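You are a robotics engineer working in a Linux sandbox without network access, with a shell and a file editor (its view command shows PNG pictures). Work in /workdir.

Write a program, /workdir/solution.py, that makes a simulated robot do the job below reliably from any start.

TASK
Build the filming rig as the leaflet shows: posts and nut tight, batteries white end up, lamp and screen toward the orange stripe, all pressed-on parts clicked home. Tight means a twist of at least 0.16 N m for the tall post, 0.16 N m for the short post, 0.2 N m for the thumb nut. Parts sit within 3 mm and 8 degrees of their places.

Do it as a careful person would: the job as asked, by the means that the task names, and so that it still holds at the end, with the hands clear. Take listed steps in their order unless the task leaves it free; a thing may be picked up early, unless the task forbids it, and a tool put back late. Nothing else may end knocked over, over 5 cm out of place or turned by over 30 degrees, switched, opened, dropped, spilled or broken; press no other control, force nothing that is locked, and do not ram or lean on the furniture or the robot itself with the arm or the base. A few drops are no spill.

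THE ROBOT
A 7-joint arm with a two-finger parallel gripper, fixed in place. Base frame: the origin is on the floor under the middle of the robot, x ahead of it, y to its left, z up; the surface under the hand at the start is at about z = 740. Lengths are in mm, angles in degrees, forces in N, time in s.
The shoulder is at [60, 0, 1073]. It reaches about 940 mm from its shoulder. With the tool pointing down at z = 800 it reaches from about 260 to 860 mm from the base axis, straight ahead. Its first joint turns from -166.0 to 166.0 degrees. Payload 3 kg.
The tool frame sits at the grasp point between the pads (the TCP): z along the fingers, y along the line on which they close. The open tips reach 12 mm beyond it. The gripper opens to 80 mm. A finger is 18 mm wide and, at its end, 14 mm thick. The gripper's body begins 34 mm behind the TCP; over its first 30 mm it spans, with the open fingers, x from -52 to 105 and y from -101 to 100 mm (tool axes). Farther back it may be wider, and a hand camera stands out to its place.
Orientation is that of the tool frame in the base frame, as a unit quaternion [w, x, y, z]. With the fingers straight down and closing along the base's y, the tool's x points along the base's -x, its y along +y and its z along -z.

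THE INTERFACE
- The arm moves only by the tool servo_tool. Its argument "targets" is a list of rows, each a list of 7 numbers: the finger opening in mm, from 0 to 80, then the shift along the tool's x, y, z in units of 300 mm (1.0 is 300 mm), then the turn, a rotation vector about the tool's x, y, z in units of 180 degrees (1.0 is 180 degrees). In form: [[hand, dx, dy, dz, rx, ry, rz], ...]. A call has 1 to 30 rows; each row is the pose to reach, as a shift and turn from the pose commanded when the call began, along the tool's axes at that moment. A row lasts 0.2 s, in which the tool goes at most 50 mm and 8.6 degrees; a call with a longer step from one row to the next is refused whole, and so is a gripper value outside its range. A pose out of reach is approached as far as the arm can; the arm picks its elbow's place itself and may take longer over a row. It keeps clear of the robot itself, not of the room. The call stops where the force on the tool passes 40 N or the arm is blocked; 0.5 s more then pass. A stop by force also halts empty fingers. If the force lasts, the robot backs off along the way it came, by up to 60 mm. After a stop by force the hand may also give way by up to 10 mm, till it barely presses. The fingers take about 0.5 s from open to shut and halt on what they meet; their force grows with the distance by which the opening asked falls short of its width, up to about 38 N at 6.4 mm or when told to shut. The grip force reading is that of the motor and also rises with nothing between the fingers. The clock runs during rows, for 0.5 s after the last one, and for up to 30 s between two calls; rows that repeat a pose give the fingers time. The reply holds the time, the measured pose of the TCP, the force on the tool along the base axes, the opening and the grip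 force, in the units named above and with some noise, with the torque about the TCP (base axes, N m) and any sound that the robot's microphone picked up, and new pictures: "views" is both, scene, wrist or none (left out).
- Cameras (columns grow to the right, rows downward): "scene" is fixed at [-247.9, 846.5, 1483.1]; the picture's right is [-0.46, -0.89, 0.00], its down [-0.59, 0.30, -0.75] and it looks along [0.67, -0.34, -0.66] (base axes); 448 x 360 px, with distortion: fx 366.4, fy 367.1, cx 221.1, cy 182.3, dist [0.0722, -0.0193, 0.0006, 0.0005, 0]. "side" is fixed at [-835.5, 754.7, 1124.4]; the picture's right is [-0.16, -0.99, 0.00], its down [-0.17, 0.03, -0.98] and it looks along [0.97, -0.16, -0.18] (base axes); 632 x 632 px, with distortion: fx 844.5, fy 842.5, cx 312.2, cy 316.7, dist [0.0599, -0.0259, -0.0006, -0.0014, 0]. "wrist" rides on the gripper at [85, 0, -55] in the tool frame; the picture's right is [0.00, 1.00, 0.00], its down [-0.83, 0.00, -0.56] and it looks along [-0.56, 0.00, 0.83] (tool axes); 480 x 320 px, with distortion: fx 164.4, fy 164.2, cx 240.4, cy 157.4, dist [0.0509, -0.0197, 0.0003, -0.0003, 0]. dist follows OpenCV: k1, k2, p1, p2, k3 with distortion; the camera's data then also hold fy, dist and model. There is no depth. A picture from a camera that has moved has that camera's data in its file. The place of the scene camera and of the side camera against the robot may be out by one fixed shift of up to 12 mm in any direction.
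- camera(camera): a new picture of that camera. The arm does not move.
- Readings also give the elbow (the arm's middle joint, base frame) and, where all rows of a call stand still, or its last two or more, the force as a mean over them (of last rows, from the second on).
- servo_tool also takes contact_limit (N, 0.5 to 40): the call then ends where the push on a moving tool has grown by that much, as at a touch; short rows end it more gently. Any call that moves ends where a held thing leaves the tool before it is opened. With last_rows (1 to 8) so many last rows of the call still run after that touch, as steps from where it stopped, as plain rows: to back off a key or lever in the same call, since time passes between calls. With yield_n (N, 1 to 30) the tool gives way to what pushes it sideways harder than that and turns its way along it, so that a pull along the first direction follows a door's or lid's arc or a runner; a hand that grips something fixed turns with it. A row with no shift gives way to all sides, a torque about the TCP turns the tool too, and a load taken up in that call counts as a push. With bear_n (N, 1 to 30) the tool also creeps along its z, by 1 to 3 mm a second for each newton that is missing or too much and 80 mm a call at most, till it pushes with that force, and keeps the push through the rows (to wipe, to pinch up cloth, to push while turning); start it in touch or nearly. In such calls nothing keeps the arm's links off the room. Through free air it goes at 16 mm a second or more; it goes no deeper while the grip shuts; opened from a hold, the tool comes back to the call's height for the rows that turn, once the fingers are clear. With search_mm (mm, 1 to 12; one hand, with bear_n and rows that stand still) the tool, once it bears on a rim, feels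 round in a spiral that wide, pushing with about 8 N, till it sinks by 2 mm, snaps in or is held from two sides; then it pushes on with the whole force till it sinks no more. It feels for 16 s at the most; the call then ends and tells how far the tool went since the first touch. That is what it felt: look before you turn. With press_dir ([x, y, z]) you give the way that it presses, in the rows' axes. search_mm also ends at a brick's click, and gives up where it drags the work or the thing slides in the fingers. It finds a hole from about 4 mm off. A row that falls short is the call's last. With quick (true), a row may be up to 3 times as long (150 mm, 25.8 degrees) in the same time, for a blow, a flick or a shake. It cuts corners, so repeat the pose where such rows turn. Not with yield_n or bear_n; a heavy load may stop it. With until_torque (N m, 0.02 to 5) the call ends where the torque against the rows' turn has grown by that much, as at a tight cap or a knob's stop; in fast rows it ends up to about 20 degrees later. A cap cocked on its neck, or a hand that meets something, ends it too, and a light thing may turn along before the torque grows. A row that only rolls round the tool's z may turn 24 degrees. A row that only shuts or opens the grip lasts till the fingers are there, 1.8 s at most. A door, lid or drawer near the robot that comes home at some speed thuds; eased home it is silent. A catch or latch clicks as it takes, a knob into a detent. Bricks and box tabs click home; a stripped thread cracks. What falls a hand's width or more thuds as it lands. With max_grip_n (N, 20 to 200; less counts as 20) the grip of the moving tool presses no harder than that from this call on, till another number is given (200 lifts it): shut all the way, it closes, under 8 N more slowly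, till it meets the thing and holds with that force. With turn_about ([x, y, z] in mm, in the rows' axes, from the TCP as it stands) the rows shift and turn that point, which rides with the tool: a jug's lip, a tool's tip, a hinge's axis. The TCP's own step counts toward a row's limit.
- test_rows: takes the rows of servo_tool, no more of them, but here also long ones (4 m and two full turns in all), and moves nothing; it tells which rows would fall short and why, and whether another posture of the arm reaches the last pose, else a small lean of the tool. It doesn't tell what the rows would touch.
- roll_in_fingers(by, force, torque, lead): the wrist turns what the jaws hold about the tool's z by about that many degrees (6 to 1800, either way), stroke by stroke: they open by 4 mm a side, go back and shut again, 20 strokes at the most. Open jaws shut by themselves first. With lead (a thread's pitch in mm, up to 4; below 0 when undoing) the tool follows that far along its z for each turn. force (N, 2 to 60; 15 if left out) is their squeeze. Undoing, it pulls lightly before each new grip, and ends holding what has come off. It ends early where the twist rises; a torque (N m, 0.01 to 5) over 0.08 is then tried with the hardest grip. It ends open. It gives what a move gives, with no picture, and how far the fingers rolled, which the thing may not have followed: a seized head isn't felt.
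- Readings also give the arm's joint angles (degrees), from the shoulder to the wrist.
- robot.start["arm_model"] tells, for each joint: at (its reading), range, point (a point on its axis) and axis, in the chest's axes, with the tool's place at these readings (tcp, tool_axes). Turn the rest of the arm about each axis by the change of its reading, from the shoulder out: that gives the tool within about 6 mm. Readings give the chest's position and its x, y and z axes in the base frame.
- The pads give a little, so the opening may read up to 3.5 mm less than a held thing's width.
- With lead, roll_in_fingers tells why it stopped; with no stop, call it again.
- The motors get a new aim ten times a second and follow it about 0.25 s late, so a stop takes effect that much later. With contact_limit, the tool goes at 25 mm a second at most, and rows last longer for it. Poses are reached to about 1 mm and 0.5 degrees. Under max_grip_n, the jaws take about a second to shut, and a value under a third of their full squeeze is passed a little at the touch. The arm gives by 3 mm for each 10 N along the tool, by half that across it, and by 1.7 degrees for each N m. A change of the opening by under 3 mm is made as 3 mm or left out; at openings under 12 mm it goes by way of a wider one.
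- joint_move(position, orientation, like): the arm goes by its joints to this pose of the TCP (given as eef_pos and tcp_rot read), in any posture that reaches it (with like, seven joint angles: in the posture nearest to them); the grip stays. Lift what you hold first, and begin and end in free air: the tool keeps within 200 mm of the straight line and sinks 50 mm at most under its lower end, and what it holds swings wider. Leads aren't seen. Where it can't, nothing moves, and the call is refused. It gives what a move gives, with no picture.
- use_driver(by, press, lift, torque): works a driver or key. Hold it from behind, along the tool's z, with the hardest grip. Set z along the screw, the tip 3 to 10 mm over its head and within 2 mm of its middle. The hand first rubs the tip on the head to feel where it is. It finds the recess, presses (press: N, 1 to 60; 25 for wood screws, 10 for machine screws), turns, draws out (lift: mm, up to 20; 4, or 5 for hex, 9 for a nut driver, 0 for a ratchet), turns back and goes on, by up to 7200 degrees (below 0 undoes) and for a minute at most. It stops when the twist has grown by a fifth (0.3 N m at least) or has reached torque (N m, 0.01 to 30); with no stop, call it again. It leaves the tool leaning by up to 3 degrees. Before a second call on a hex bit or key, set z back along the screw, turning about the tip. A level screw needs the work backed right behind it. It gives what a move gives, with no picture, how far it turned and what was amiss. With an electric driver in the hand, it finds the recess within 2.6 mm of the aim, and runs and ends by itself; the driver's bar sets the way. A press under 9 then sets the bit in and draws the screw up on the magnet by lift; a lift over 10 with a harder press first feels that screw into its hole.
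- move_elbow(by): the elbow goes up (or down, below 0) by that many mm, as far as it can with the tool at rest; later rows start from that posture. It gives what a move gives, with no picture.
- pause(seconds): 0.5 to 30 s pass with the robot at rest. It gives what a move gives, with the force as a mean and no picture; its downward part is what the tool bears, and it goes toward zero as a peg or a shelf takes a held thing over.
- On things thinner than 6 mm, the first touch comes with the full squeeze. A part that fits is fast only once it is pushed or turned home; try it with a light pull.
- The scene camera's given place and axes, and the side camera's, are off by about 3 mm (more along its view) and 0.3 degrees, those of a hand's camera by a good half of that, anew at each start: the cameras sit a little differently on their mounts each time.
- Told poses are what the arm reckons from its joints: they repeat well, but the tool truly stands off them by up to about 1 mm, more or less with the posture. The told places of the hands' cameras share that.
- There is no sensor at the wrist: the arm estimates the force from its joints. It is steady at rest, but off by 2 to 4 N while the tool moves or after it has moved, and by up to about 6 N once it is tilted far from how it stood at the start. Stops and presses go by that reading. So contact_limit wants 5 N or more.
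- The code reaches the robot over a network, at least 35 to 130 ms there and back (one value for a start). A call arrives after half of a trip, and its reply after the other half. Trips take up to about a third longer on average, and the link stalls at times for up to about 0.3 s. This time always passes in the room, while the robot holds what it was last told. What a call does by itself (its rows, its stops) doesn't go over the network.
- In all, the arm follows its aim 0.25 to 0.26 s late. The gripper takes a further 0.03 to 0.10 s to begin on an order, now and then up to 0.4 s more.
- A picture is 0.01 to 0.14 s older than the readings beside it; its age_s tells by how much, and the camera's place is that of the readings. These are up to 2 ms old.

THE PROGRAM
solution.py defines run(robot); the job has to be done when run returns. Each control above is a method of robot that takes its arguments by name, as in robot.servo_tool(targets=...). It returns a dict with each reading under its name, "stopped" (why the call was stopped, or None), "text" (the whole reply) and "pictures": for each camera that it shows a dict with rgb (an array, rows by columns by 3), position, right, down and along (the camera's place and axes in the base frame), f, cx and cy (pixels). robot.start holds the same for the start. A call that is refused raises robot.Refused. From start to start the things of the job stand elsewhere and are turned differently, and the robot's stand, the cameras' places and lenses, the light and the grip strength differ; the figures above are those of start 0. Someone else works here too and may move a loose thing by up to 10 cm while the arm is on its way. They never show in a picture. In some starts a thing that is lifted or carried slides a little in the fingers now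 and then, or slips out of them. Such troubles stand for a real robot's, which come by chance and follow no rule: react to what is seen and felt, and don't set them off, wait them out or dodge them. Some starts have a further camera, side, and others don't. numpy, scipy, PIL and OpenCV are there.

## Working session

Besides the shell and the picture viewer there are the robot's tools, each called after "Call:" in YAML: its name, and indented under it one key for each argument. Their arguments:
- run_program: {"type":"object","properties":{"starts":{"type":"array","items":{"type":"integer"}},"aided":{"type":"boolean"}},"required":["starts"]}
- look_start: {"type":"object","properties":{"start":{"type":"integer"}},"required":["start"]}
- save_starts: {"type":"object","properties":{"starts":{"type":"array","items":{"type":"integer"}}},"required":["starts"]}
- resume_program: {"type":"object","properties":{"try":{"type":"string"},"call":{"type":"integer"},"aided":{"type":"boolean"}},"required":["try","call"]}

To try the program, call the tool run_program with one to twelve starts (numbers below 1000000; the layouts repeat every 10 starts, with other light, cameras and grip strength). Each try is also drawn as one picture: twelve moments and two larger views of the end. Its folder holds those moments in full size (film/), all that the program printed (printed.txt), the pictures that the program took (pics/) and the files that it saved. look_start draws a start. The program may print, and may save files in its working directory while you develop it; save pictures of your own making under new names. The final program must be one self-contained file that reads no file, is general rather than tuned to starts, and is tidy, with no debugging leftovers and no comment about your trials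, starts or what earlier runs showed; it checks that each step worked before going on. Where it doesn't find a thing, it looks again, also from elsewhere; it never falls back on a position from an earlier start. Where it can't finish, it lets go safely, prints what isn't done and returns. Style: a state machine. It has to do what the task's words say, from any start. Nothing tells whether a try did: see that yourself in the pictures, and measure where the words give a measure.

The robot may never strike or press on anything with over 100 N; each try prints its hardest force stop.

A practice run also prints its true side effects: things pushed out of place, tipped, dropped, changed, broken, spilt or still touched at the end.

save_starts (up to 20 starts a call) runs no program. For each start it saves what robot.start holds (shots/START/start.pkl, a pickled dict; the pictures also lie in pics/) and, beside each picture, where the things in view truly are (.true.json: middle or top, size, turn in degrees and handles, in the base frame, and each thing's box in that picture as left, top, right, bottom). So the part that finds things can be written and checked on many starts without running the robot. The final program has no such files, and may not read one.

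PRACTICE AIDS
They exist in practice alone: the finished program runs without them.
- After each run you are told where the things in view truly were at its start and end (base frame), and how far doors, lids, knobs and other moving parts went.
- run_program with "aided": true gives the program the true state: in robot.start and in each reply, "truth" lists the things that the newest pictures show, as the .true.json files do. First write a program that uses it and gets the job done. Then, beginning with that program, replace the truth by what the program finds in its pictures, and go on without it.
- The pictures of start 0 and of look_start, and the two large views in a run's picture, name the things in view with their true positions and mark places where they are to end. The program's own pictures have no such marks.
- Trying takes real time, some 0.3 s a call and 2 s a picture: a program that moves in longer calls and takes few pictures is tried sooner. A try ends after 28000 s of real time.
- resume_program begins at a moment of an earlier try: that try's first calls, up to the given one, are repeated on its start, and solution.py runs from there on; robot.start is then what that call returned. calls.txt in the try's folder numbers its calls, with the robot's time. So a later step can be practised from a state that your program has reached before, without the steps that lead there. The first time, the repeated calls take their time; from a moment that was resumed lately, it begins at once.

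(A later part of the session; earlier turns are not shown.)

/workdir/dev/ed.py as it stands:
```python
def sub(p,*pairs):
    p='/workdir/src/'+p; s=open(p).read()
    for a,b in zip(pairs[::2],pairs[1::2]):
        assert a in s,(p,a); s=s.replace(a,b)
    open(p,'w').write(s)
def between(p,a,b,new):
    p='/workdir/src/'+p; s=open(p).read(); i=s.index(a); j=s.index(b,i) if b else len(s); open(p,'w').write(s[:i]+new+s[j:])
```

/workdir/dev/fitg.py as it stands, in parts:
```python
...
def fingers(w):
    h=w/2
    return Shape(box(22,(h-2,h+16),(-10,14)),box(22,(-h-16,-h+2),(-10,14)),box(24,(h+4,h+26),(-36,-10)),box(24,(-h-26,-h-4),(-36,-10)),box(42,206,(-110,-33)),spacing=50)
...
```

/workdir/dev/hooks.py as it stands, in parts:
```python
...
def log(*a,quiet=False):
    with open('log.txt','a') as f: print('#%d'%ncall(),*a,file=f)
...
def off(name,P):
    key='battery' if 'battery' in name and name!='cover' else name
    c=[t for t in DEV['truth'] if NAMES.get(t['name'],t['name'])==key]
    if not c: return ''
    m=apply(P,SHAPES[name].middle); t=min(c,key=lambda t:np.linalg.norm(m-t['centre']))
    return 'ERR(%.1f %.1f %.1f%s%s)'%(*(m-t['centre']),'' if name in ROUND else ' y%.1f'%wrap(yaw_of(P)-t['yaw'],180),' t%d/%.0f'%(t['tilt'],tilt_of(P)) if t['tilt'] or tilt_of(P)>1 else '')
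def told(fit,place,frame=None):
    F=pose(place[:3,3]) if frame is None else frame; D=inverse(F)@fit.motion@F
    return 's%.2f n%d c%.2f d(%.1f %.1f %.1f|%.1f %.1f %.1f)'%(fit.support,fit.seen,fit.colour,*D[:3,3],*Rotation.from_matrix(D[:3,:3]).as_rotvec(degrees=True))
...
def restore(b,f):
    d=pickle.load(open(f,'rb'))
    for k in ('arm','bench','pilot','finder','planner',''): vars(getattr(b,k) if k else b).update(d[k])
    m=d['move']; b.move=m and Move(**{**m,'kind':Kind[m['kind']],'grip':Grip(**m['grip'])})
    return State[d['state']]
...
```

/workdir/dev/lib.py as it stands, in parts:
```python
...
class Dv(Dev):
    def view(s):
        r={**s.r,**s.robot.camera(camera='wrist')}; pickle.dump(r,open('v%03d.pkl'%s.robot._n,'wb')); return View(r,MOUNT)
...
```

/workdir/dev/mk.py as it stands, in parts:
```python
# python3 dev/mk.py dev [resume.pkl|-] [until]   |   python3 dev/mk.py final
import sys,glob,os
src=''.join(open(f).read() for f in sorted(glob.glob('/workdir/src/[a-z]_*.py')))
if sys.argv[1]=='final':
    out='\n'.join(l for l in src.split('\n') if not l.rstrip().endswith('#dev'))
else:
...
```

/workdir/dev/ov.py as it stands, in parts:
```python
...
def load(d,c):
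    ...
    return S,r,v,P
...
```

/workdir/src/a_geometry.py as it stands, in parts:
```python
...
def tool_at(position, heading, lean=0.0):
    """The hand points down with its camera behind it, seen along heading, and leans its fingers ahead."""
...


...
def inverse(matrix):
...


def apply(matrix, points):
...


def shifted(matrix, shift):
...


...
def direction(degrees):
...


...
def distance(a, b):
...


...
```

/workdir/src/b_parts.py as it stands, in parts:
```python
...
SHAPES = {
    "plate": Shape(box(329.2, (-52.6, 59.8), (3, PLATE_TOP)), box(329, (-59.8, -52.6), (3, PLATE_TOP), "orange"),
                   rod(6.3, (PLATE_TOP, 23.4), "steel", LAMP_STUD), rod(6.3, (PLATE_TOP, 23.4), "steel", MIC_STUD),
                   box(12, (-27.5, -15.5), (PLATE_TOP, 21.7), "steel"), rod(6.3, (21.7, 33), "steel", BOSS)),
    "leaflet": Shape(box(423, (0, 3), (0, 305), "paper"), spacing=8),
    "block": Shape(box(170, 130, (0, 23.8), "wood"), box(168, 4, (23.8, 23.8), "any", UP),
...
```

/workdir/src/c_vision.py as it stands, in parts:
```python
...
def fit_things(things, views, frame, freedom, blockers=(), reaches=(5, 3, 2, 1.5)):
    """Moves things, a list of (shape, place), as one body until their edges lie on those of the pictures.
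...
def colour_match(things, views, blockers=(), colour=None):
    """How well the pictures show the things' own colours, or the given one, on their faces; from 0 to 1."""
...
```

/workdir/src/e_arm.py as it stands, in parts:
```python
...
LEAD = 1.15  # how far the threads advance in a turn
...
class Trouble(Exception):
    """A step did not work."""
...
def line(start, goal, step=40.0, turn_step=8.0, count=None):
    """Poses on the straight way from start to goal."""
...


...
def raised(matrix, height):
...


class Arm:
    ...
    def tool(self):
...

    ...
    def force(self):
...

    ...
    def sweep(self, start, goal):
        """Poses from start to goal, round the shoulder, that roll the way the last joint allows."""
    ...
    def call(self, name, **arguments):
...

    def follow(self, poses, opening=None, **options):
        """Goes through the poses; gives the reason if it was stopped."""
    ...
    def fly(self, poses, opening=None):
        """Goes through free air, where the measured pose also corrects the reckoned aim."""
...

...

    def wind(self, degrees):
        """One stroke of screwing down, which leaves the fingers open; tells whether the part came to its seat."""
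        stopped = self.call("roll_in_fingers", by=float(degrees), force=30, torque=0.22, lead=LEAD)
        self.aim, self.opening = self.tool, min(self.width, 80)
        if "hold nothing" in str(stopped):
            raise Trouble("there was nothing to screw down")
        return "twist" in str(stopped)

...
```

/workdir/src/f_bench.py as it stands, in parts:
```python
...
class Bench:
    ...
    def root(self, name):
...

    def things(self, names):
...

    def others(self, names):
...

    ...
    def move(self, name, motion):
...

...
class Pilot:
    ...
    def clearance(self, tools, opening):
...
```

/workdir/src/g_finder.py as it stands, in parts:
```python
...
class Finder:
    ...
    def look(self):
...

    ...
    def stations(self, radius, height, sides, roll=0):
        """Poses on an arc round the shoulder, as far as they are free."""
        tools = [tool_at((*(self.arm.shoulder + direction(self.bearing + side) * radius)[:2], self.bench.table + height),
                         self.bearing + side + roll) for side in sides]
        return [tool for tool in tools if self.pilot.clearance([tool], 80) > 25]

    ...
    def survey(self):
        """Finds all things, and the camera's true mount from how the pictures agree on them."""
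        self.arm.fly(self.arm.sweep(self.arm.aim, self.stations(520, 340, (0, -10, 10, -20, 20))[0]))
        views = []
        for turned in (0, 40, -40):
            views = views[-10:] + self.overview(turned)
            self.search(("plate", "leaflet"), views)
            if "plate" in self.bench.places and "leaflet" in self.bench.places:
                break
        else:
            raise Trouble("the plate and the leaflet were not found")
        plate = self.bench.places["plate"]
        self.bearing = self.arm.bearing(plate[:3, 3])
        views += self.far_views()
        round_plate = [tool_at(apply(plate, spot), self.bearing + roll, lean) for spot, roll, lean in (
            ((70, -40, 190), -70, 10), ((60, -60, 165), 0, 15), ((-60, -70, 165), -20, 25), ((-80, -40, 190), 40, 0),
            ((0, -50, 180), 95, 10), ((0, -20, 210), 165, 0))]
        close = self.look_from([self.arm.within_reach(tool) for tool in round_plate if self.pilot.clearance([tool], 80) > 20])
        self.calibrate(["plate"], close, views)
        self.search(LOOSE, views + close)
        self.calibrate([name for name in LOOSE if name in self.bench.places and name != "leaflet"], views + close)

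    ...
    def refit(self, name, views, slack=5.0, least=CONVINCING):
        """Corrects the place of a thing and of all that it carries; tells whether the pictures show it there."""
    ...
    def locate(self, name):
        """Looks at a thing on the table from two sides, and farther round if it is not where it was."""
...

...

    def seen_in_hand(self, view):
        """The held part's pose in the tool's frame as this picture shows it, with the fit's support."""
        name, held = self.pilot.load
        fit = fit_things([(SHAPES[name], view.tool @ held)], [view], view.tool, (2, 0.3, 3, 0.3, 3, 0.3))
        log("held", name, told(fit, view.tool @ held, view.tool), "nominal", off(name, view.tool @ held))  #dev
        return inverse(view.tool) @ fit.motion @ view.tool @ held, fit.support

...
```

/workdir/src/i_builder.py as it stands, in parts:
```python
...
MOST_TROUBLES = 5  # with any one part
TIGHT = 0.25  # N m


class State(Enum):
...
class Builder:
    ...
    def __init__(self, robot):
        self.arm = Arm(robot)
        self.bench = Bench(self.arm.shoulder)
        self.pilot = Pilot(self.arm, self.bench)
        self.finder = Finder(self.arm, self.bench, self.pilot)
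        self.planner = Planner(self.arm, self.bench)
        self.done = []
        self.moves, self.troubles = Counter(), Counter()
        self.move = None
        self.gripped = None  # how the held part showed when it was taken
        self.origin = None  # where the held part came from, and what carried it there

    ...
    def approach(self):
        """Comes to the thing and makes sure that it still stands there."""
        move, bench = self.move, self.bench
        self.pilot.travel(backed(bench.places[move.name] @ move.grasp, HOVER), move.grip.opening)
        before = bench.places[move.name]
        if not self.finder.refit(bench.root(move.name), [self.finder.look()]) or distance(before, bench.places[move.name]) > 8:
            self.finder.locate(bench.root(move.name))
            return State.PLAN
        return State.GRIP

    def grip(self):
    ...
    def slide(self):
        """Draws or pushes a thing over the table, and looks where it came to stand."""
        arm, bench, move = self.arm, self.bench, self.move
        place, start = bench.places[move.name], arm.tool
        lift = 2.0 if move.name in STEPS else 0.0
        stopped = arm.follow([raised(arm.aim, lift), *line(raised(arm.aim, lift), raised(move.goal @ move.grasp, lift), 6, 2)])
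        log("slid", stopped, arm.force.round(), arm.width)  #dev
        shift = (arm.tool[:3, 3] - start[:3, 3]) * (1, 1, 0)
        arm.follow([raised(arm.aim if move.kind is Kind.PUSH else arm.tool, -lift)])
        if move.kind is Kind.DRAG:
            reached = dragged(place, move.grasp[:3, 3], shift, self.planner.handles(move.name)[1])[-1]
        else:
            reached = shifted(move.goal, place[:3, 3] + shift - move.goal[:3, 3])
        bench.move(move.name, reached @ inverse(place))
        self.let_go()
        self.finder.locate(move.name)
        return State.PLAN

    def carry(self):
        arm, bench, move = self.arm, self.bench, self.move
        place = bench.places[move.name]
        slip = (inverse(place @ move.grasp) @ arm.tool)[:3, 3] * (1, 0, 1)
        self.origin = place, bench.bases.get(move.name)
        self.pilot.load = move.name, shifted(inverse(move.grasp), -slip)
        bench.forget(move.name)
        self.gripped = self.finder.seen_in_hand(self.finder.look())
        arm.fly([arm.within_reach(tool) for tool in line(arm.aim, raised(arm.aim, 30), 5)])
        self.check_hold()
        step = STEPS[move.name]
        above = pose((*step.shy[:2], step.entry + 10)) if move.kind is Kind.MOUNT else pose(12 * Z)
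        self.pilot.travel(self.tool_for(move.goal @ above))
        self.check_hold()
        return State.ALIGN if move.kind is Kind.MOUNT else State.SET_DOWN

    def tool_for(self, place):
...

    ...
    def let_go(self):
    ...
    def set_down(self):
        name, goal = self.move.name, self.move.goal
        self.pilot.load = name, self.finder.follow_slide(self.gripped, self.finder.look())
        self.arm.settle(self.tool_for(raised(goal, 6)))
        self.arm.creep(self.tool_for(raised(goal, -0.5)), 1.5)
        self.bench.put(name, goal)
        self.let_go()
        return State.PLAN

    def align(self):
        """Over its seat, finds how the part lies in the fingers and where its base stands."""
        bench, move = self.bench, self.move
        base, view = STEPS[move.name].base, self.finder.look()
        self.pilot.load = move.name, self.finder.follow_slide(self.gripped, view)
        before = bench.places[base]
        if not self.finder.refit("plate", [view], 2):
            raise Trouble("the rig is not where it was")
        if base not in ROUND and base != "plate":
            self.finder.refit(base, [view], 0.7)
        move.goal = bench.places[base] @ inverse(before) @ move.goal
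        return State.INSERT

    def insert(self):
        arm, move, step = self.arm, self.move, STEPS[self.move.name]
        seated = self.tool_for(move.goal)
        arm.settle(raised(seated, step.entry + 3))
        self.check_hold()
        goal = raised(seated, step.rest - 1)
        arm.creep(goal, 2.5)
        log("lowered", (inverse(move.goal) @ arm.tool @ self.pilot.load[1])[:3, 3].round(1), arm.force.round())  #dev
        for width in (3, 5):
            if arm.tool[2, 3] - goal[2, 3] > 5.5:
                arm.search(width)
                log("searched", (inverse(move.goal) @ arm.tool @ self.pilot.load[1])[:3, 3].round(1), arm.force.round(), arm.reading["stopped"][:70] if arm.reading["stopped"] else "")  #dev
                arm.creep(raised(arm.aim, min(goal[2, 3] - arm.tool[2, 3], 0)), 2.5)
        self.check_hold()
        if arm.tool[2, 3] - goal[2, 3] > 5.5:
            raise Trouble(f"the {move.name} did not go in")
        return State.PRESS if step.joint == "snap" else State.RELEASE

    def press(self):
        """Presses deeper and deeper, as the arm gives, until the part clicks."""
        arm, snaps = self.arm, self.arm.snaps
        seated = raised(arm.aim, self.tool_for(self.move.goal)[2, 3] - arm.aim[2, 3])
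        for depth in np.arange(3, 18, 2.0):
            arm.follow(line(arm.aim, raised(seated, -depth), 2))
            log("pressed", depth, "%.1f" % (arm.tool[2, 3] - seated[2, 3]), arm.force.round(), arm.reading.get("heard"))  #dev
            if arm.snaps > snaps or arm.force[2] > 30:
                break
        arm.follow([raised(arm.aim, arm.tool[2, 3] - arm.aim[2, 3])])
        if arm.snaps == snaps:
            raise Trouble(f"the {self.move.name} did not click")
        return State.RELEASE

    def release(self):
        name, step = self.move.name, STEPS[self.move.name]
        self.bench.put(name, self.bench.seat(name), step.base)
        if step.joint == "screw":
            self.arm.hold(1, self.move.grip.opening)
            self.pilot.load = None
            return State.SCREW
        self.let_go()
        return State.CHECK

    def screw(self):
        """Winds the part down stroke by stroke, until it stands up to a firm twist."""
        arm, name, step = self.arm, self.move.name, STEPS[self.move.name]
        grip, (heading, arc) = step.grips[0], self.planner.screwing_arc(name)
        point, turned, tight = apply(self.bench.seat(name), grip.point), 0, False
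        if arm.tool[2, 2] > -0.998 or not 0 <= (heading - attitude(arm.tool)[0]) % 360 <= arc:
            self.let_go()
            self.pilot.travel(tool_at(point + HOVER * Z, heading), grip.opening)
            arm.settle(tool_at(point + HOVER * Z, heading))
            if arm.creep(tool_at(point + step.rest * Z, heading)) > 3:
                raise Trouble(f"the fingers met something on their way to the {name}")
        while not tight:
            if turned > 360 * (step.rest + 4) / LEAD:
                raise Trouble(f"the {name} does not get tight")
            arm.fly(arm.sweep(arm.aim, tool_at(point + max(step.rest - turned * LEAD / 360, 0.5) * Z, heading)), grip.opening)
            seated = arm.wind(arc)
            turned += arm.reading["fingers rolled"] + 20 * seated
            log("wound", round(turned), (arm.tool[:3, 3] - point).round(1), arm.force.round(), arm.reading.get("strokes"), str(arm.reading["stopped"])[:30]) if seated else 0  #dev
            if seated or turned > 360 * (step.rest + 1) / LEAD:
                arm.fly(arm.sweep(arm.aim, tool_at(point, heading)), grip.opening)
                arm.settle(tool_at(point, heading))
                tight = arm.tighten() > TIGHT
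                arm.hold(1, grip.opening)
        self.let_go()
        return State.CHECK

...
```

```bash
cd /workdir; cat > /tmp/e.py <<'E'
exec(open('/workdir/dev/ed.py').read())
between('e_arm.py','    def wind(self, degrees):',None,'''    def wind(self, degrees, force, torque):
        """One stroke of screwing down, which leaves the fingers open; tells whether the twist rose to torque."""
        stopped = self.call("roll_in_fingers", by=float(degrees), force=force, torque=torque, lead=LEAD)
        self.aim, self.opening = self.tool, min(self.width, 80)
        if "hold nothing" in str(stopped):
            raise Trouble("there was nothing to screw down")
        return "twist" in str(stopped)
''')
between('g_finder.py','    def seen_in_hand(self, view):',None,'''    def vanished(self, view):
        """The things on the table at whose places the picture shows bare table."""
        bench, gone = self.bench, []
        for name in [name for name in bench.places if name not in bench.bases and name != "leaflet"]:
            group = bench.group(name)
            if distance(bench.places[name], view.camera) < 400:
                bare = colour_match(bench.things(group), [view], bench.others(group), "table")
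                bare > 0.3 and log("bare", name, "%.2f" % bare, off(name, bench.places[name]))  #dev
                gone += [name] if bare > 0.6 else []
        return gone

    def follow_slide(self, view):
        """Corrects the held part's pose if the picture shows that it has slid in the fingers."""
        name, held = self.pilot.load
        shape, place = SHAPES[name], view.tool @ held
        fit = fit_things([(shape, place)], [view], view.tool, (2, 0.3, 4, 0.3, 3, 0.3), reaches=(8, 5, 3, 2, 1.5))
        log("held", name, told(fit, place, view.tool), "nominal", off(name, place))  #dev
        corners = apply(place, shape.corners)
        if fit.support > 0.4 and np.linalg.norm(apply(fit.motion, corners) - corners, axis=1).max() > 3.5:
            log("SLID", name, off(name, fit.motion @ place))  #dev
            self.pilot.load = name, inverse(view.tool) @ fit.motion @ place
''')
sub('i_builder.py','''TIGHT = 0.25  # N m
''','''SEATING, TIGHTENING, TIGHT = 0.22, 0.36, 0.25  # the twists that find a thread's seat, tighten it and prove it (N m)
''','''        self.gripped = None  # how the held part showed when it was taken
''','','''        self.gripped = self.finder.seen_in_hand(self.finder.look())
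''','''        self.finder.follow_slide(self.finder.look())  #dev
        self.pilot.load = move.name, shifted(inverse(move.grasp), -slip)  #dev
''','self.pilot.load = name, self.finder.follow_slide(self.gripped, self.finder.look())','self.finder.follow_slide(self.finder.look())',
'self.pilot.load = move.name, self.finder.follow_slide(self.gripped, view)','self.finder.follow_slide(view)',
'''        before = bench.places[move.name]
        if not self.finder.refit(bench.root(move.name), [self.finder.look()]) or distance(before, bench.places[move.name]) > 8:
            self.finder.locate(bench.root(move.name))
            return State.PLAN
        return State.GRIP
''','''        before, root, view = bench.places[move.name], bench.root(move.name), self.finder.look()
        astray = set(self.finder.vanished(view))
        if not self.finder.refit(root, [view]) or distance(before, bench.places[move.name]) > 8:
            astray.add(root)
        for name in astray:
            self.finder.locate(name)
        return State.PLAN if astray else State.GRIP
''')
between('i_builder.py','    def press(self):','    def release(self):','''    def press(self):
        """Presses the part home; where it does not click, presses again a little to each side."""
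        arm, snaps, seated = self.arm, self.arm.snaps, self.tool_for(self.move.goal)
        sunk = raised(arm.aim, seated[2, 3] - arm.aim[2, 3])
        for spot in (sunk, seated, *(shifted(seated, 1.6 * direction(side)) for side in range(0, 360, 60))):
            arm.follow(line(arm.aim, raised(spot, arm.aim[2, 3] - spot[2, 3]), 1))
            for depth in np.arange(3, 18, 2.0):
                arm.follow(line(arm.aim, raised(spot, -depth), 2))
                log("pressed", depth, (inverse(self.move.goal) @ arm.tool @ self.pilot.load[1])[:3, 3].round(1), arm.force.round(), arm.reading.get("heard"))  #dev
                if arm.snaps > snaps or arm.force[2] > 26:
                    break
            arm.follow([raised(arm.aim, arm.tool[2, 3] - arm.aim[2, 3])])
            if arm.snaps > snaps:
                return State.RELEASE
            arm.follow([raised(arm.aim, 1.5)])
        raise Trouble(f"the {self.move.name} did not click")

''')
between('i_builder.py','        while not tight:','        self.let_go()\n        return State.CHECK\n\n    def check','''
        def stroke(degrees, force, torque):
            height = max(step.rest - turned * LEAD / 360, 0.5)
            arm.fly(arm.sweep(arm.aim, tool_at(point + height * Z, heading)), grip.opening)
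            rose = arm.wind(min(degrees, arc), force, torque)
            log("wound", round(turned), torque, arm.reading["fingers rolled"], rose) if rose or force > 30 else 0  #dev
            return rose

        while not tight:
            if turned > 360 * (step.rest + 4) / LEAD:
                raise Trouble(f"the {name} does not get tight")
            seated = stroke(arc, 30, SEATING)
            turned += arm.reading["fingers rolled"] + 20 * seated
            if seated or turned > 360 * (step.rest + 1) / LEAD:
                stroke(50, 60, TIGHTENING)
                stroke(50, 60, TIGHTENING)
                tight = stroke(30, 60, TIGHT)
''')
E
python3 /tmp/e.py; python3 dev/mk.py dev runs/030_start7/s0427_PLAN.pkl; ls runs/030_start7/s042*; sed -i "s/for k in ('arm','bench','pilot','finder','planner',''): vars(getattr/for k in ('arm','bench','pilot','finder','planner',''): vars(getattr/" dev/hooks.py
```

```text
runs/030_start7/s0421_RELEASE.pkl
runs/030_start7/s0423_CHECK.pkl
runs/030_start7/s0427_APPROACH.pkl
runs/030_start7/s0427_PLAN.pkl
runs/030_start7/s0429_GRIP.pkl
```

Call:
resume_program:
  try: "030_start7"
  call: 427
  aided: true

```text
start 7: the program crashed; ended at 1285 s after 136 calls; force stops 0; side effects: none; picture: runs/032_start7/film.png
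truly, at the start (base frame, mm): rig plate middle [660.0, 150.0, 757.0], turned -90.0 degrees; phone cradle middle [604.0, 525.0, 788.0], turned -86.0 degrees; smartphone middle [804.0, -194.0, 781.0], turned -59.0 degrees; microphone middle [751.0, -285.0, 795.0], turned -59.0 degrees; lamp filter middle [763.0, -219.0, 790.0], turned -59.0 degrees; battery middle [694.0, -191.0, 770.0], turned -59.0 degrees; battery middle [720.0, -233.0, 770.0], turned -59.0 degrees; tall post middle [602.0, 363.0, 776.0], turned 99.0 degrees; short post middle [386.0, 18.0, 764.0], turned 84.0 degrees; thumb nut middle [475.0, 265.0, 749.0], turned 78.0 degrees; video lamp middle [675.0, 383.0, 777.0], turned -106.0 degrees; battery cover middle [497.0, 347.0, 749.0], turned -123.0 degrees; top clamp middle [542.0, 236.0, 751.0], turned -107.0 degrees; microphone holder middle [536.0, -109.0, 762.0], turned -85.0 degrees; windscreen middle [410.0, -151.0, 762.0], turned -70.0 degrees; parts block middle [763.0, -219.0, 752.0], turned -59.0 degrees
truly, at the end (base frame, mm): rig plate middle [660.0, 151.0, 757.0], turned -90.0 degrees; phone cradle middle [657.0, 151.0, 799.0], turned -89.0 degrees; smartphone middle [681.0, 153.0, 798.0], turned -89.0 degrees; microphone middle [670.0, 16.0, 855.0], turned -37.0 degrees; lamp filter middle [648.0, 287.0, 861.0], turned -90.0 degrees; battery middle [675.0, 302.0, 873.0], turned -13.0 degrees; battery middle [674.0, 270.0, 873.0], turned 0.0 degrees; tall post middle [670.0, 286.0, 788.0], turned 100.0 degrees; short post middle [670.0, 16.0, 775.0], turned 84.0 degrees; thumb nut middle [638.0, 151.0, 772.0], turned -178.0 degrees; video lamp middle [666.0, 286.0, 849.0], turned -90.0 degrees; battery cover middle [674.0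, 286.0, 896.0], turned -89.0 degrees; top clamp middle [684.0, 151.0, 838.0], turned -90.0 degrees; microphone holder middle [670.0, 16.0, 809.0], turned -72.0 degrees; windscreen middle [670.0, 16.0, 899.0], turned -46.0 degrees; leaflet middle [859.0, 162.0, 873.0], turned -92.0 degrees
Traceback (most recent call last):
  File "solution.py", line 1746, in run
    def run(robot): dev_run(robot,'/workdir/runs/030_start7/s0427_PLAN.pkl',None)
                    ~~~~~~~^^^^^^^^^^^^^^^^^^^^^^^^^^^^^^^^^^^^^^^^^^^^^^^^^^^^^^
  File "solution.py", line 1742, in dev_run
    b=Builder(robot); st=restore(b,resume); DEV['offset']=pickle.load(open(resume,'rb'))['call']+1; b.run(st)
                                                                                                    ~~~~~^^^^
  File "solution.py", line 1463, in run
    state = getattr(self, state.name.lower())()
  File "solution.py", line 1683, in finish
    self.pilot.travel(self.finder.stations(520, 340, (0, 10, -10))[0], 80)
                      ~~~~~~~~~~~~~~~~~~~~~~~~~~~~~~~~~~~~~~~~~~~~^^^
IndexError: list index out of range
```

```bash
cd /workdir; grep -v "search \|== PLAN" runs/032_start7/log.txt | cut -c1-150
```

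```text
#428 MOVE MOUNT cover (0, 0, 17.5) lean 0 {}
#430 refit cover s0.58 n128 c0.50 d(-0.2 -1.0 0.0|0.0 0.0 0.0) ERR(0.6 -1.1 -0.1 y-0.5)
#436 gripped 59.3 [-0.  -0.3  0. ] [-1.  0.  0.]
#437 held cover s0.74 n84 c0.30 d(1.5 0.0 -1.2|0.1 -1.2 -0.1) nominal ERR(0.5 -1.3 -0.1 y-0.5)
#440 held cover s0.80 n85 c0.30 d(0.5 -0.0 0.3|-0.0 -6.4 -0.0) nominal ERR(1.6 -1.0 -0.8 y-0.8)
#440 refit plate s0.52 n1031 c0.79 d(0.2 -0.5 -0.0|-0.0 -0.0 0.2) ERR(-0.1 -0.3 1.0 y-0.2)
#440 refit lamp s0.45 n358 c0.71 d(0.2 0.1 -0.0|-0.0 -0.0 0.2) ERR(1.1 -0.1 -0.7 y0.1)
#445 lowered [ 0.2 -0.3  1.8] [-2. -2.  4.]
#447 pressed 3.0 [-0.  -0.5  1.7] [-4. -2.  9.] None
#448 pressed 5.0 [-0.1 -0.5  1.6] [-3. -1. 12.] None
#449 pressed 7.0 [ 0.1 -0.8  1.5] [-6. -2. 15.] None
#450 HEARD snap
#450 pressed 9.0 [-0.7 -0.4  0.4] [-6. -1. 16.] snap
#457 refit plate s0.53 n1181 c0.74 d(-0.4 0.1 0.0|0.0 0.0 -0.2) ERR(-0.5 -0.2 1.0 y-0.4)
#457 CHECK cover s0.68 n264 c0.60 d(-0.2 0.2 0.3|-0.0 -0.0 0.1) ERR(1.2 0.1 -0.8 y-1.1)
#457 MOVE MOUNT phone (-37, 0, 59) lean 0 {'lamp': 3}
#459 refit block s0.65 n369 c0.56 d(-0.4 -0.5 0.0|-0.0 0.0 -0.2) ERR(-0.2 -0.0 -0.1 y-0.0)
#464 gripped 8.0 [-0.   0.  -0.4] [-0.  0.  1.]
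#465 held phone s0.96 n41 c0.95 d(0.0 -0.2 -1.1|-0.0 -0.2 0.1) nominal ERR(0.0 -0.4 -0.6 y0.0)
#468 held phone s0.91 n41 c0.86 d(-0.0 0.3 0.4|0.1 0.3 0.2) nominal ERR(0.0 -0.4 -0.2 y0.0)
#468 refit plate s0.55 n320 c0.76 d(-0.1 -0.1 -0.0|-0.0 -0.0 0.2) ERR(-0.7 -0.3 1.0 y-0.2)
#468 refit cradle s0.44 n155 c0.71 d(-0.1 0.2 -0.0|-0.0 -0.0 0.5) ERR(-0.1 -0.2 -0.1 y-0.5)
#471 lowered [-0.8  0.5 -0.1] [-1.  0. -3.]
#477 refit plate s0.52 n1961 c0.78 d(0.5 0.1 0.0|-0.0 -0.0 0.1) ERR(-0.2 -0.2 1.0 y-0.1)
#477 CHECK phone s0.59 n495 c0.91 d(-1.7 0.5 -1.8|0.0 0.0 -0.3) ERR(0.5 -0.2 -1.4 y-0.7)
#477 MOVE MOUNT microphone (0, 0, 86) lean 0 {'itself': 2}
#479 refit block s0.56 n532 c0.51 d(0.8 0.6 0.0|-0.0 -0.0 0.2) ERR(0.6 0.5 -0.1 y0.2)
#485 gripped 15.6 [-0.  -0.1 -0.2] [-2. -0.  0.]
#486 held microphone s0.24 n102 c0.83 d(1.5 0.2 -2.6|-0.1 -2.0 -0.0) nominal ERR(-0.1 -0.7 -0.9)
#489 held microphone s0.51 n115 c0.94 d(-1.3 0.3 0.5|-0.2 4.8 0.0) nominal ERR(0.3 -1.0 0.1)
#489 SLID microphone ERR(-1.5 -0.6 -0.3 t0/5)
#489 refit plate s0.60 n947 c0.79 d(0.1 0.0 -0.0|-0.0 0.0 0.0) ERR(-0.1 -0.2 1.0 y-0.1)
#495 lowered [-0.2  0.8 25.5] [-1. -0.  0.]
#496 searched [-0.9 -0.5 23.8] [-2. -1.  7.] 
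#498 searched [-7.6 -3.9 -0.1] [-1. -1.  3.] stopped in row 5: it sank and bears again, or is held from two sides; 
#505 refit plate s0.49 n1836 c0.79 d(-0.2 0.2 -0.0|-0.0 -0.0 -0.1) ERR(-0.3 0.0 1.0 y-0.2)
#505 CHECK microphone s0.37 n280 c0.72 d(-1.4 -1.6 1.3|0.0 -0.0 0.0) ERR(0.1 0.4 0.1 t2/0)
#505 MOVE MOUNT windscreen (0, 0, 29) lean 0 {}
#507 refit windscreen s0.51 n144 c0.95 d(0.5 -0.5 0.0|-0.0 0.0 0.0) ERR(0.3 -0.4 -0.2)
#513 gripped 30.0 [0.5 0.6 0. ] [-1.  0.  1.]
#514 held windscreen s0.20 n66 c0.93 d(-0.6 -0.0 0.4|-0.0 -1.6 -0.0) nominal ERR(-0.3 0.1 -0.2 t1/0)
#517 held windscreen s0.23 n85 c0.99 d(1.0 0.2 -1.7|-0.1 1.1 -0.0) nominal ERR(-0.6 -0.8 -0.7)
#517 refit plate s0.55 n1033 c0.82 d(0.3 0.1 -0.0|-0.0 -0.0 0.0) ERR(-0.0 0.1 1.0 y-0.2)
#522 lowered [-0.4 -0.   1.7] [-1.  0.  0.]
#524 pressed 3.0 [0.8 0.1 1.1] [-2. -1.  8.] None
#525 pressed 5.0 [ 0.6 -0.5  1. ] [-2.  0.  8.] None
#526 pressed 7.0 [ 1.2 -0.4  0.7] [-3. -0. 12.] None
#527 HEARD snap
#527 pressed 9.0 [ 0.9 -0.5 -0.4] [-4. -0. 15.] snap
#534 refit plate s0.52 n1822 c0.78 d(-0.0 -0.4 -0.0|-0.0 -0.0 0.0) ERR(-0.0 -0.3 1.0 y-0.1)
#534 CHECK windscreen s0.27 n267 c0.91 d(0.0 0.4 0.3|0.0 -0.0 0.0) ERR(0.5 -0.4 -0.2)
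#534 MOVE MOUNT clamp (0, 0, 17) lean 0 {}
#536 refit clamp s0.75 n126 c0.69 d(-0.5 0.4 0.0|-0.0 0.0 0.0) ERR(0.2 -0.1 0.1 y-0.3)
#542 gripped 27.7 [ 0.3 -0.5 -0.3] [-1.  1. -3.]
#543 held clamp s0.57 n81 c0.65 d(0.2 0.3 -0.7|-0.0 0.7 0.0) nominal ERR(0.7 -0.2 0.1 y-0.4)
#546 held clamp s0.88 n81 c0.82 d(-0.0 0.2 -0.9|-0.0 0.4 0.1) nominal ERR(0.6 -0.3 -0.1 y-0.1)
#546 refit plate s0.65 n387 c0.77 d(-0.4 -0.1 0.0|-0.0 -0.0 0.0) ERR(-0.5 -0.4 1.0 y-0.1)
#546 refit cradle s0.57 n224 c0.64 d(-0.0 0.1 -0.0|-0.0 -0.0 0.1) ERR(0.0 -0.2 -0.1 y-0.3)
#551 lowered [0.3 0.3 1.8] [-1. -1.  1.]
#553 pressed 3.0 [0.3 0.6 0.1] [-3. -1.  6.] None
#554 pressed 5.0 [0.3 0.9 0.1] [-5. -2. 10.] None
#555 pressed 7.0 [ 0.3  1.  -0. ] [-6. -3. 14.] None
#556 pressed 9.0 [ 0.2  1.  -0.1] [-8. -4. 17.] None
#557 HEARD snap
#557 pressed 11.0 [ 0.6  0.4 -1.2] [-8. -3. 19.] snap
#564 refit plate s0.58 n2007 c0.76 d(0.1 -0.1 -0.0|0.0 -0.0 0.0) ERR(-0.3 -0.5 1.0 y-0.1)
#564 CHECK clamp s0.65 n316 c0.75 d(0.1 0.4 -0.8|0.0 -0.0 -0.6) ERR(0.4 -0.0 -0.2 y0.2)
#564 == FINISH block real 547s sim 1285
```

View /workdir/runs/032_start7/film.png

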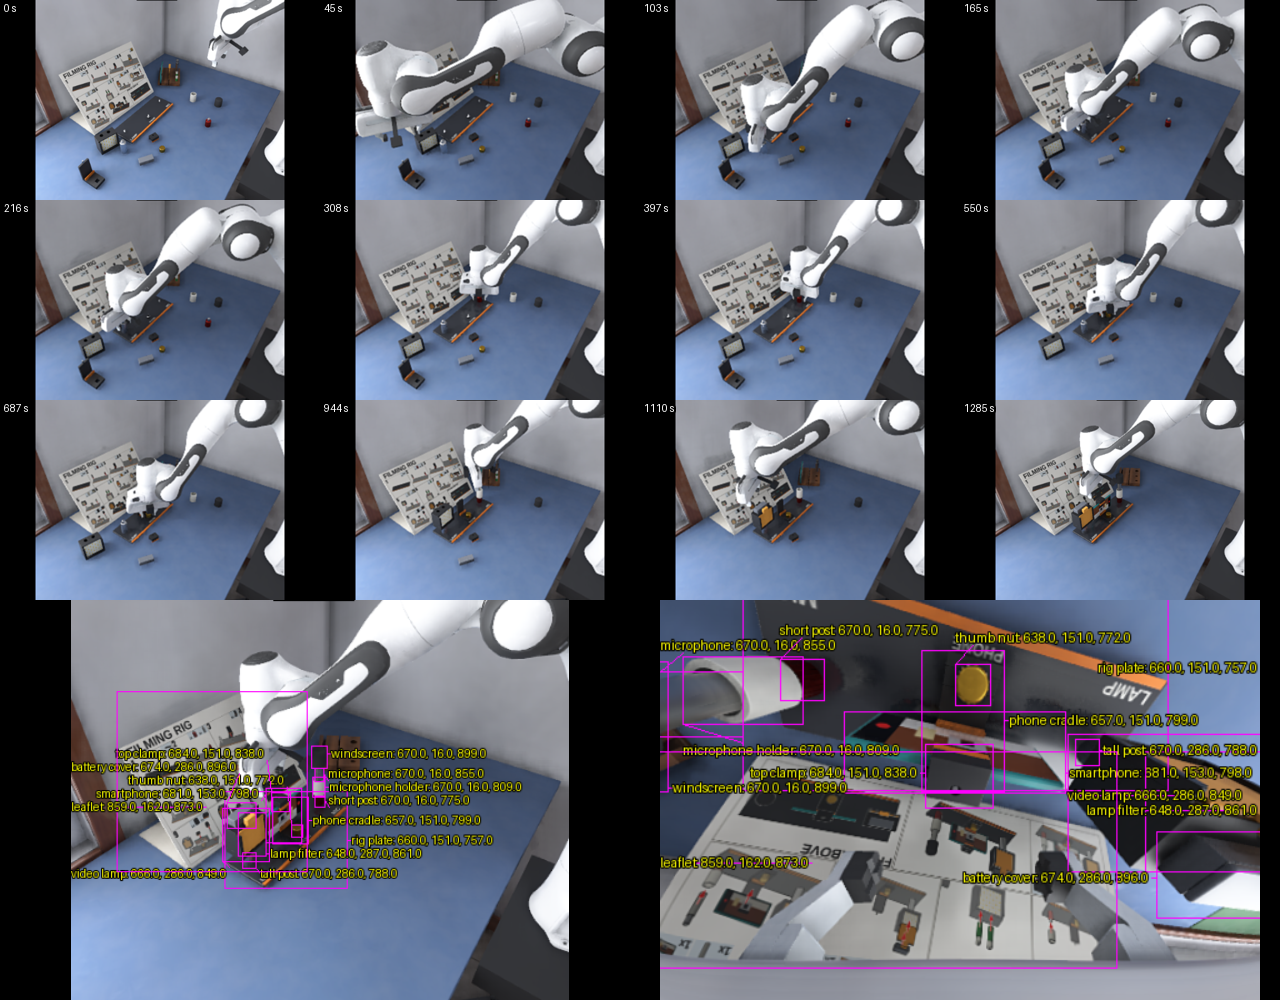

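```bash
cd /workdir; cat > /tmp/e.py <<'E'
exec(open('/workdir/dev/ed.py').read())
sub('g_finder.py','self.pilot.clearance([tool], 80) > 25]','self.pilot.clearance([tool], 80) > 20]',
'''        log("held", name, told(fit, place, view.tool), "nominal", off(name, place))  #dev
''','''        unmoved = fit_things([(shape, place)], [view], view.tool, (0.5, 0.3, 0.5, 0.3, 0.5, 0.3), reaches=(2, 1.5))
        log("held", name, told(fit, place, view.tool), "s0 %.2f" % unmoved.support, "w%.1f" % self.arm.width, off(name, place))  #dev
''','''        if fit.support > 0.4 and np.linalg''','''        if fit.support > max(0.4, unmoved.support + 0.15) and np.linalg''')
sub('i_builder.py','''        for width in (3, 5):
''','''        if step.joint == "slot" and distance(arm.tool, goal) < 3:
            arm.follow([shifted(arm.aim, np.clip(goal[:3, 3] - arm.tool[:3, 3], -1, 1) * (1, 1, 0))] * 2)
            log("trimmed", (inverse(move.goal) @ arm.tool @ self.pilot.load[1])[:3, 3].round(1), arm.force.round())  #dev
        for width in (3, 5):
''')
E
python3 /tmp/e.py; python3 dev/mk.py dev
```

```text
(no output)
```

Call:
run_program:
  starts: [30,31,32,33]
  aided: true

```text
start 30: the program ran to its end; ended at 1195 s after 445 calls; force stops 0; side effects: rig filter is still touched; picture: runs/033_start30/film.png
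truly, at the start (base frame, mm): rig plate middle [494.0, 590.0, 757.0], turned -41.0 degrees; phone cradle middle [188.0, 840.0, 788.0], turned -18.0 degrees; smartphone middle [778.0, 441.0, 781.0], turned -46.0 degrees; microphone middle [746.0, 340.0, 795.0], turned -46.0 degrees; lamp filter middle [744.0, 407.0, 790.0], turned -46.0 degrees; battery middle [670.0, 419.0, 770.0], turned -46.0 degrees; battery middle [704.0, 383.0, 770.0], turned -46.0 degrees; tall post middle [308.0, 758.0, 776.0], turned 128.0 degrees; short post middle [467.0, 385.0, 764.0], turned 115.0 degrees; thumb nut middle [343.0, 506.0, 749.0], turned 169.0 degrees; video lamp middle [348.0, 834.0, 777.0], turned -63.0 degrees; battery cover middle [249.0, 557.0, 749.0], turned -57.0 degrees; top clamp middle [423.0, 461.0, 751.0], turned -35.0 degrees; microphone holder middle [566.0, 308.0, 762.0], turned -35.0 degrees; windscreen middle [698.0, 268.0, 762.0], turned -76.0 degrees
truly, at the end (base frame, mm): rig plate middle [494.0, 590.0, 757.0], turned -41.0 degrees; phone cradle middle [492.0, 587.0, 799.0], turned -40.0 degrees; smartphone middle [714.0, 436.0, 781.0], turned -28.0 degrees; microphone middle [715.0, 330.0, 795.0], turned -28.0 degrees; lamp filter middle [382.0, 669.0, 922.0], turned -40.0 degrees; battery middle [389.0, 699.0, 873.0], turned -17.0 degrees; battery middle [413.0, 677.0, 873.0], turned 46.0 degrees; tall post middle [398.0, 685.0, 788.0], turned 116.0 degrees; short post middle [602.0, 509.0, 775.0], turned 121.0 degrees; thumb nut middle [479.0, 573.0, 772.0], turned -72.0 degrees; video lamp middle [396.0, 683.0, 849.0], turned -44.0 degrees; battery cover middle [249.0, 557.0, 749.0], turned -57.0 degrees; top clamp middle [423.0, 461.0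, 751.0], turned -35.0 degrees; microphone holder middle [602.0, 509.0, 809.0], turned -17.0 degrees; windscreen middle [698.0, 268.0, 762.0], turned -76.0 degrees; leaflet middle [645.0, 774.0, 873.0], turned -45.0 degrees
filter, insert: the filter did not go in
halted

start 31: the program ran to its end; ended at 1500 s after 619 calls; force stops 0; side effects: none; picture: runs/033_start31/film.png
truly, at the start (base frame, mm): rig plate middle [515.0, 620.0, 757.0], turned -61.0 degrees; phone cradle middle [151.0, 801.0, 788.0], turned -86.0 degrees; smartphone middle [813.0, 439.0, 781.0], turned -51.0 degrees; microphone middle [772.0, 342.0, 795.0], turned -51.0 degrees; lamp filter middle [775.0, 409.0, 790.0], turned -51.0 degrees; battery middle [703.0, 427.0, 770.0], turned -51.0 degrees; battery middle [734.0, 388.0, 770.0], turned -51.0 degrees; tall post middle [252.0, 750.0, 776.0], turned 121.0 degrees; short post middle [422.0, 368.0, 764.0], turned 156.0 degrees; thumb nut middle [331.0, 487.0, 749.0], turned 156.0 degrees; video lamp middle [378.0, 834.0, 777.0], turned -52.0 degrees; battery cover middle [201.0, 653.0, 749.0], turned -44.0 degrees; top clamp middle [431.0, 498.0, 751.0], turned -63.0 degrees; microphone holder middle [605.0, 401.0, 762.0], turned -29.0 degrees; windscreen middle [710.0, 293.0, 762.0], turned -10.0 degrees
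truly, at the end (base frame, mm): rig plate middle [503.0, 587.0, 757.0], turned -51.0 degrees; phone cradle middle [501.0, 586.0, 799.0], turned -51.0 degrees; smartphone middle [518.0, 600.0, 798.0], turned -51.0 degrees; microphone middle [596.0, 489.0, 855.0], turned -36.0 degrees; lamp filter middle [409.0, 684.0, 861.0], turned -51.0 degrees; battery middle [418.0, 713.0, 873.0], turned 39.0 degrees; battery middle [439.0, 688.0, 873.0], turned 33.0 degrees; tall post middle [426.0, 698.0, 788.0], turned 104.0 degrees; short post middle [596.0, 489.0, 775.0], turned 151.0 degrees; thumb nut middle [486.0, 573.0, 772.0], turned -86.0 degrees; video lamp middle [423.0, 696.0, 849.0], turned -51.0 degrees; battery cover middle [429.0, 701.0, 896.0], turned -51.0 degrees; top clamp middle [521.0, 603.0, 838.0], turned -51.0 degrees; microphone holder middle [596.0, 489.0, 809.0], turned -20.0 degrees; windscreen middle [596.0, 489.0, 899.0], turned 0.0 degrees
The rig is built.

start 32: the program ran to its end; ended at 1152 s after 374 calls; force stops 0; side effects: none; picture: runs/033_start32/film.png
truly, at the start (base frame, mm): rig plate middle [473.0, 589.0, 757.0], turned -43.0 degrees; phone cradle middle [172.0, 745.0, 788.0], turned -71.0 degrees; smartphone middle [743.0, 474.0, 781.0], turned -42.0 degrees; microphone middle [717.0, 372.0, 795.0], turned -42.0 degrees; lamp filter middle [710.0, 438.0, 790.0], turned -42.0 degrees; battery middle [636.0, 446.0, 770.0], turned -42.0 degrees; battery middle [673.0, 412.0, 770.0], turned -42.0 degrees; tall post middle [452.0, 772.0, 776.0], turned 120.0 degrees; short post middle [563.0, 322.0, 764.0], turned 105.0 degrees; thumb nut middle [323.0, 544.0, 749.0], turned 131.0 degrees;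 video lamp middle [353.0, 820.0, 777.0], turned -59.0 degrees; battery cover middle [278.0, 792.0, 749.0], turned -25.0 degrees; top clamp middle [412.0, 458.0, 751.0], turned -47.0 degrees; microphone holder middle [632.0, 339.0, 762.0], turned -32.0 degrees; windscreen middle [668.0, 204.0, 762.0], turned -49.0 degrees; parts block middle [710.0, 438.0, 752.0], turned -42.0 degrees
truly, at the end (base frame, mm): rig plate middle [472.0, 590.0, 757.0], turned -43.0 degrees; phone cradle middle [470.0, 588.0, 799.0], turned -42.0 degrees; smartphone middle [743.0, 474.0, 781.0], turned -42.0 degrees; microphone middle [717.0, 372.0, 795.0], turned -42.0 degrees; lamp filter middle [710.0, 438.0, 790.0], turned -42.0 degrees; battery middle [636.0, 446.0, 770.0], turned -42.0 degrees; battery middle [673.0, 412.0, 770.0], turned -42.0 degrees; tall post middle [380.0, 689.0, 788.0], turned 96.0 degrees; short post middle [578.0, 505.0, 775.0], turned 122.0 degrees; thumb nut middle [457.0, 573.0, 772.0], turned -106.0 degrees; video lamp middle [353.0, 820.0, 777.0], turned -59.0 degrees; battery cover middle [278.0, 792.0, 749.0], turned -25.0 degrees; top clamp middle [412.0, 458.0, 751.0], turned -47.0 degrees; microphone holder middle [632.0, 339.0, 762.0], turned -32.0 degrees; windscreen middle [668.0, 204.0, 762.0], turned -49.0 degrees; leaflet middle [687.0, 735.0, 873.0], turned -42.0 degrees
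lamp, plan: no way to go on was found
halted

start 33: the program ran to its end; ended at 1141 s after 396 calls; force stops 0; side effects: none; picture: runs/033_start33/film.png
truly, at the start (base frame, mm): rig plate middle [511.0, 604.0, 757.0], turned -39.0 degrees; phone cradle middle [233.0, 826.0, 788.0], turned -95.0 degrees; smartphone middle [817.0, 451.0, 781.0], turned -53.0 degrees; microphone middle [773.0, 355.0, 795.0], turned -53.0 degrees; lamp filter middle [779.0, 422.0, 790.0], turned -53.0 degrees; battery middle [706.0, 443.0, 770.0], turned -53.0 degrees; battery middle [737.0, 403.0, 770.0], turned -53.0 degrees; tall post middle [291.0, 740.0, 776.0], turned 133.0 degrees; short post middle [510.0, 305.0, 764.0], turned 115.0 degrees; thumb nut middle [322.0, 546.0, 749.0], turned 145.0 degrees; video lamp middle [381.0, 827.0, 777.0], turned -19.0 degrees; battery cover middle [327.0, 615.0, 749.0], turned -52.0 degrees; top clamp middle [387.0, 520.0, 751.0], turned -34.0 degrees; microphone holder middle [540.0, 404.0, 762.0], turned -70.0 degrees; windscreen middle [613.0, 359.0, 762.0], turned -83.0 degrees
truly, at the end (base frame, mm): rig plate middle [511.0, 605.0, 757.0], turned -39.0 degrees; phone cradle middle [510.0, 602.0, 799.0], turned -39.0 degrees; smartphone middle [752.0, 353.0, 781.0], turned -53.0 degrees; microphone middle [708.0, 257.0, 795.0], turned -53.0 degrees; lamp filter middle [734.0, 295.0, 790.0], turned -53.0 degrees; battery middle [641.0, 345.0, 770.0], turned -53.0 degrees; battery middle [671.0, 305.0, 770.0], turned -53.0 degrees; tall post middle [412.0, 697.0, 788.0], turned 126.0 degrees; short post middle [622.0, 528.0, 775.0], turned 124.0 degrees; thumb nut middle [497.0, 587.0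, 772.0], turned -94.0 degrees; video lamp middle [410.0, 694.0, 849.0], turned -39.0 degrees; battery cover middle [327.0, 615.0, 749.0], turned -52.0 degrees; top clamp middle [387.0, 520.0, 751.0], turned -34.0 degrees; microphone holder middle [622.0, 528.0, 809.0], turned -78.0 degrees; windscreen middle [596.0, 341.0, 762.0], turned -91.0 degrees; rice spoon middle [-121.0, 977.0, 747.0], turned -45.0 degrees
left battery, plan: not found: block
halted
```

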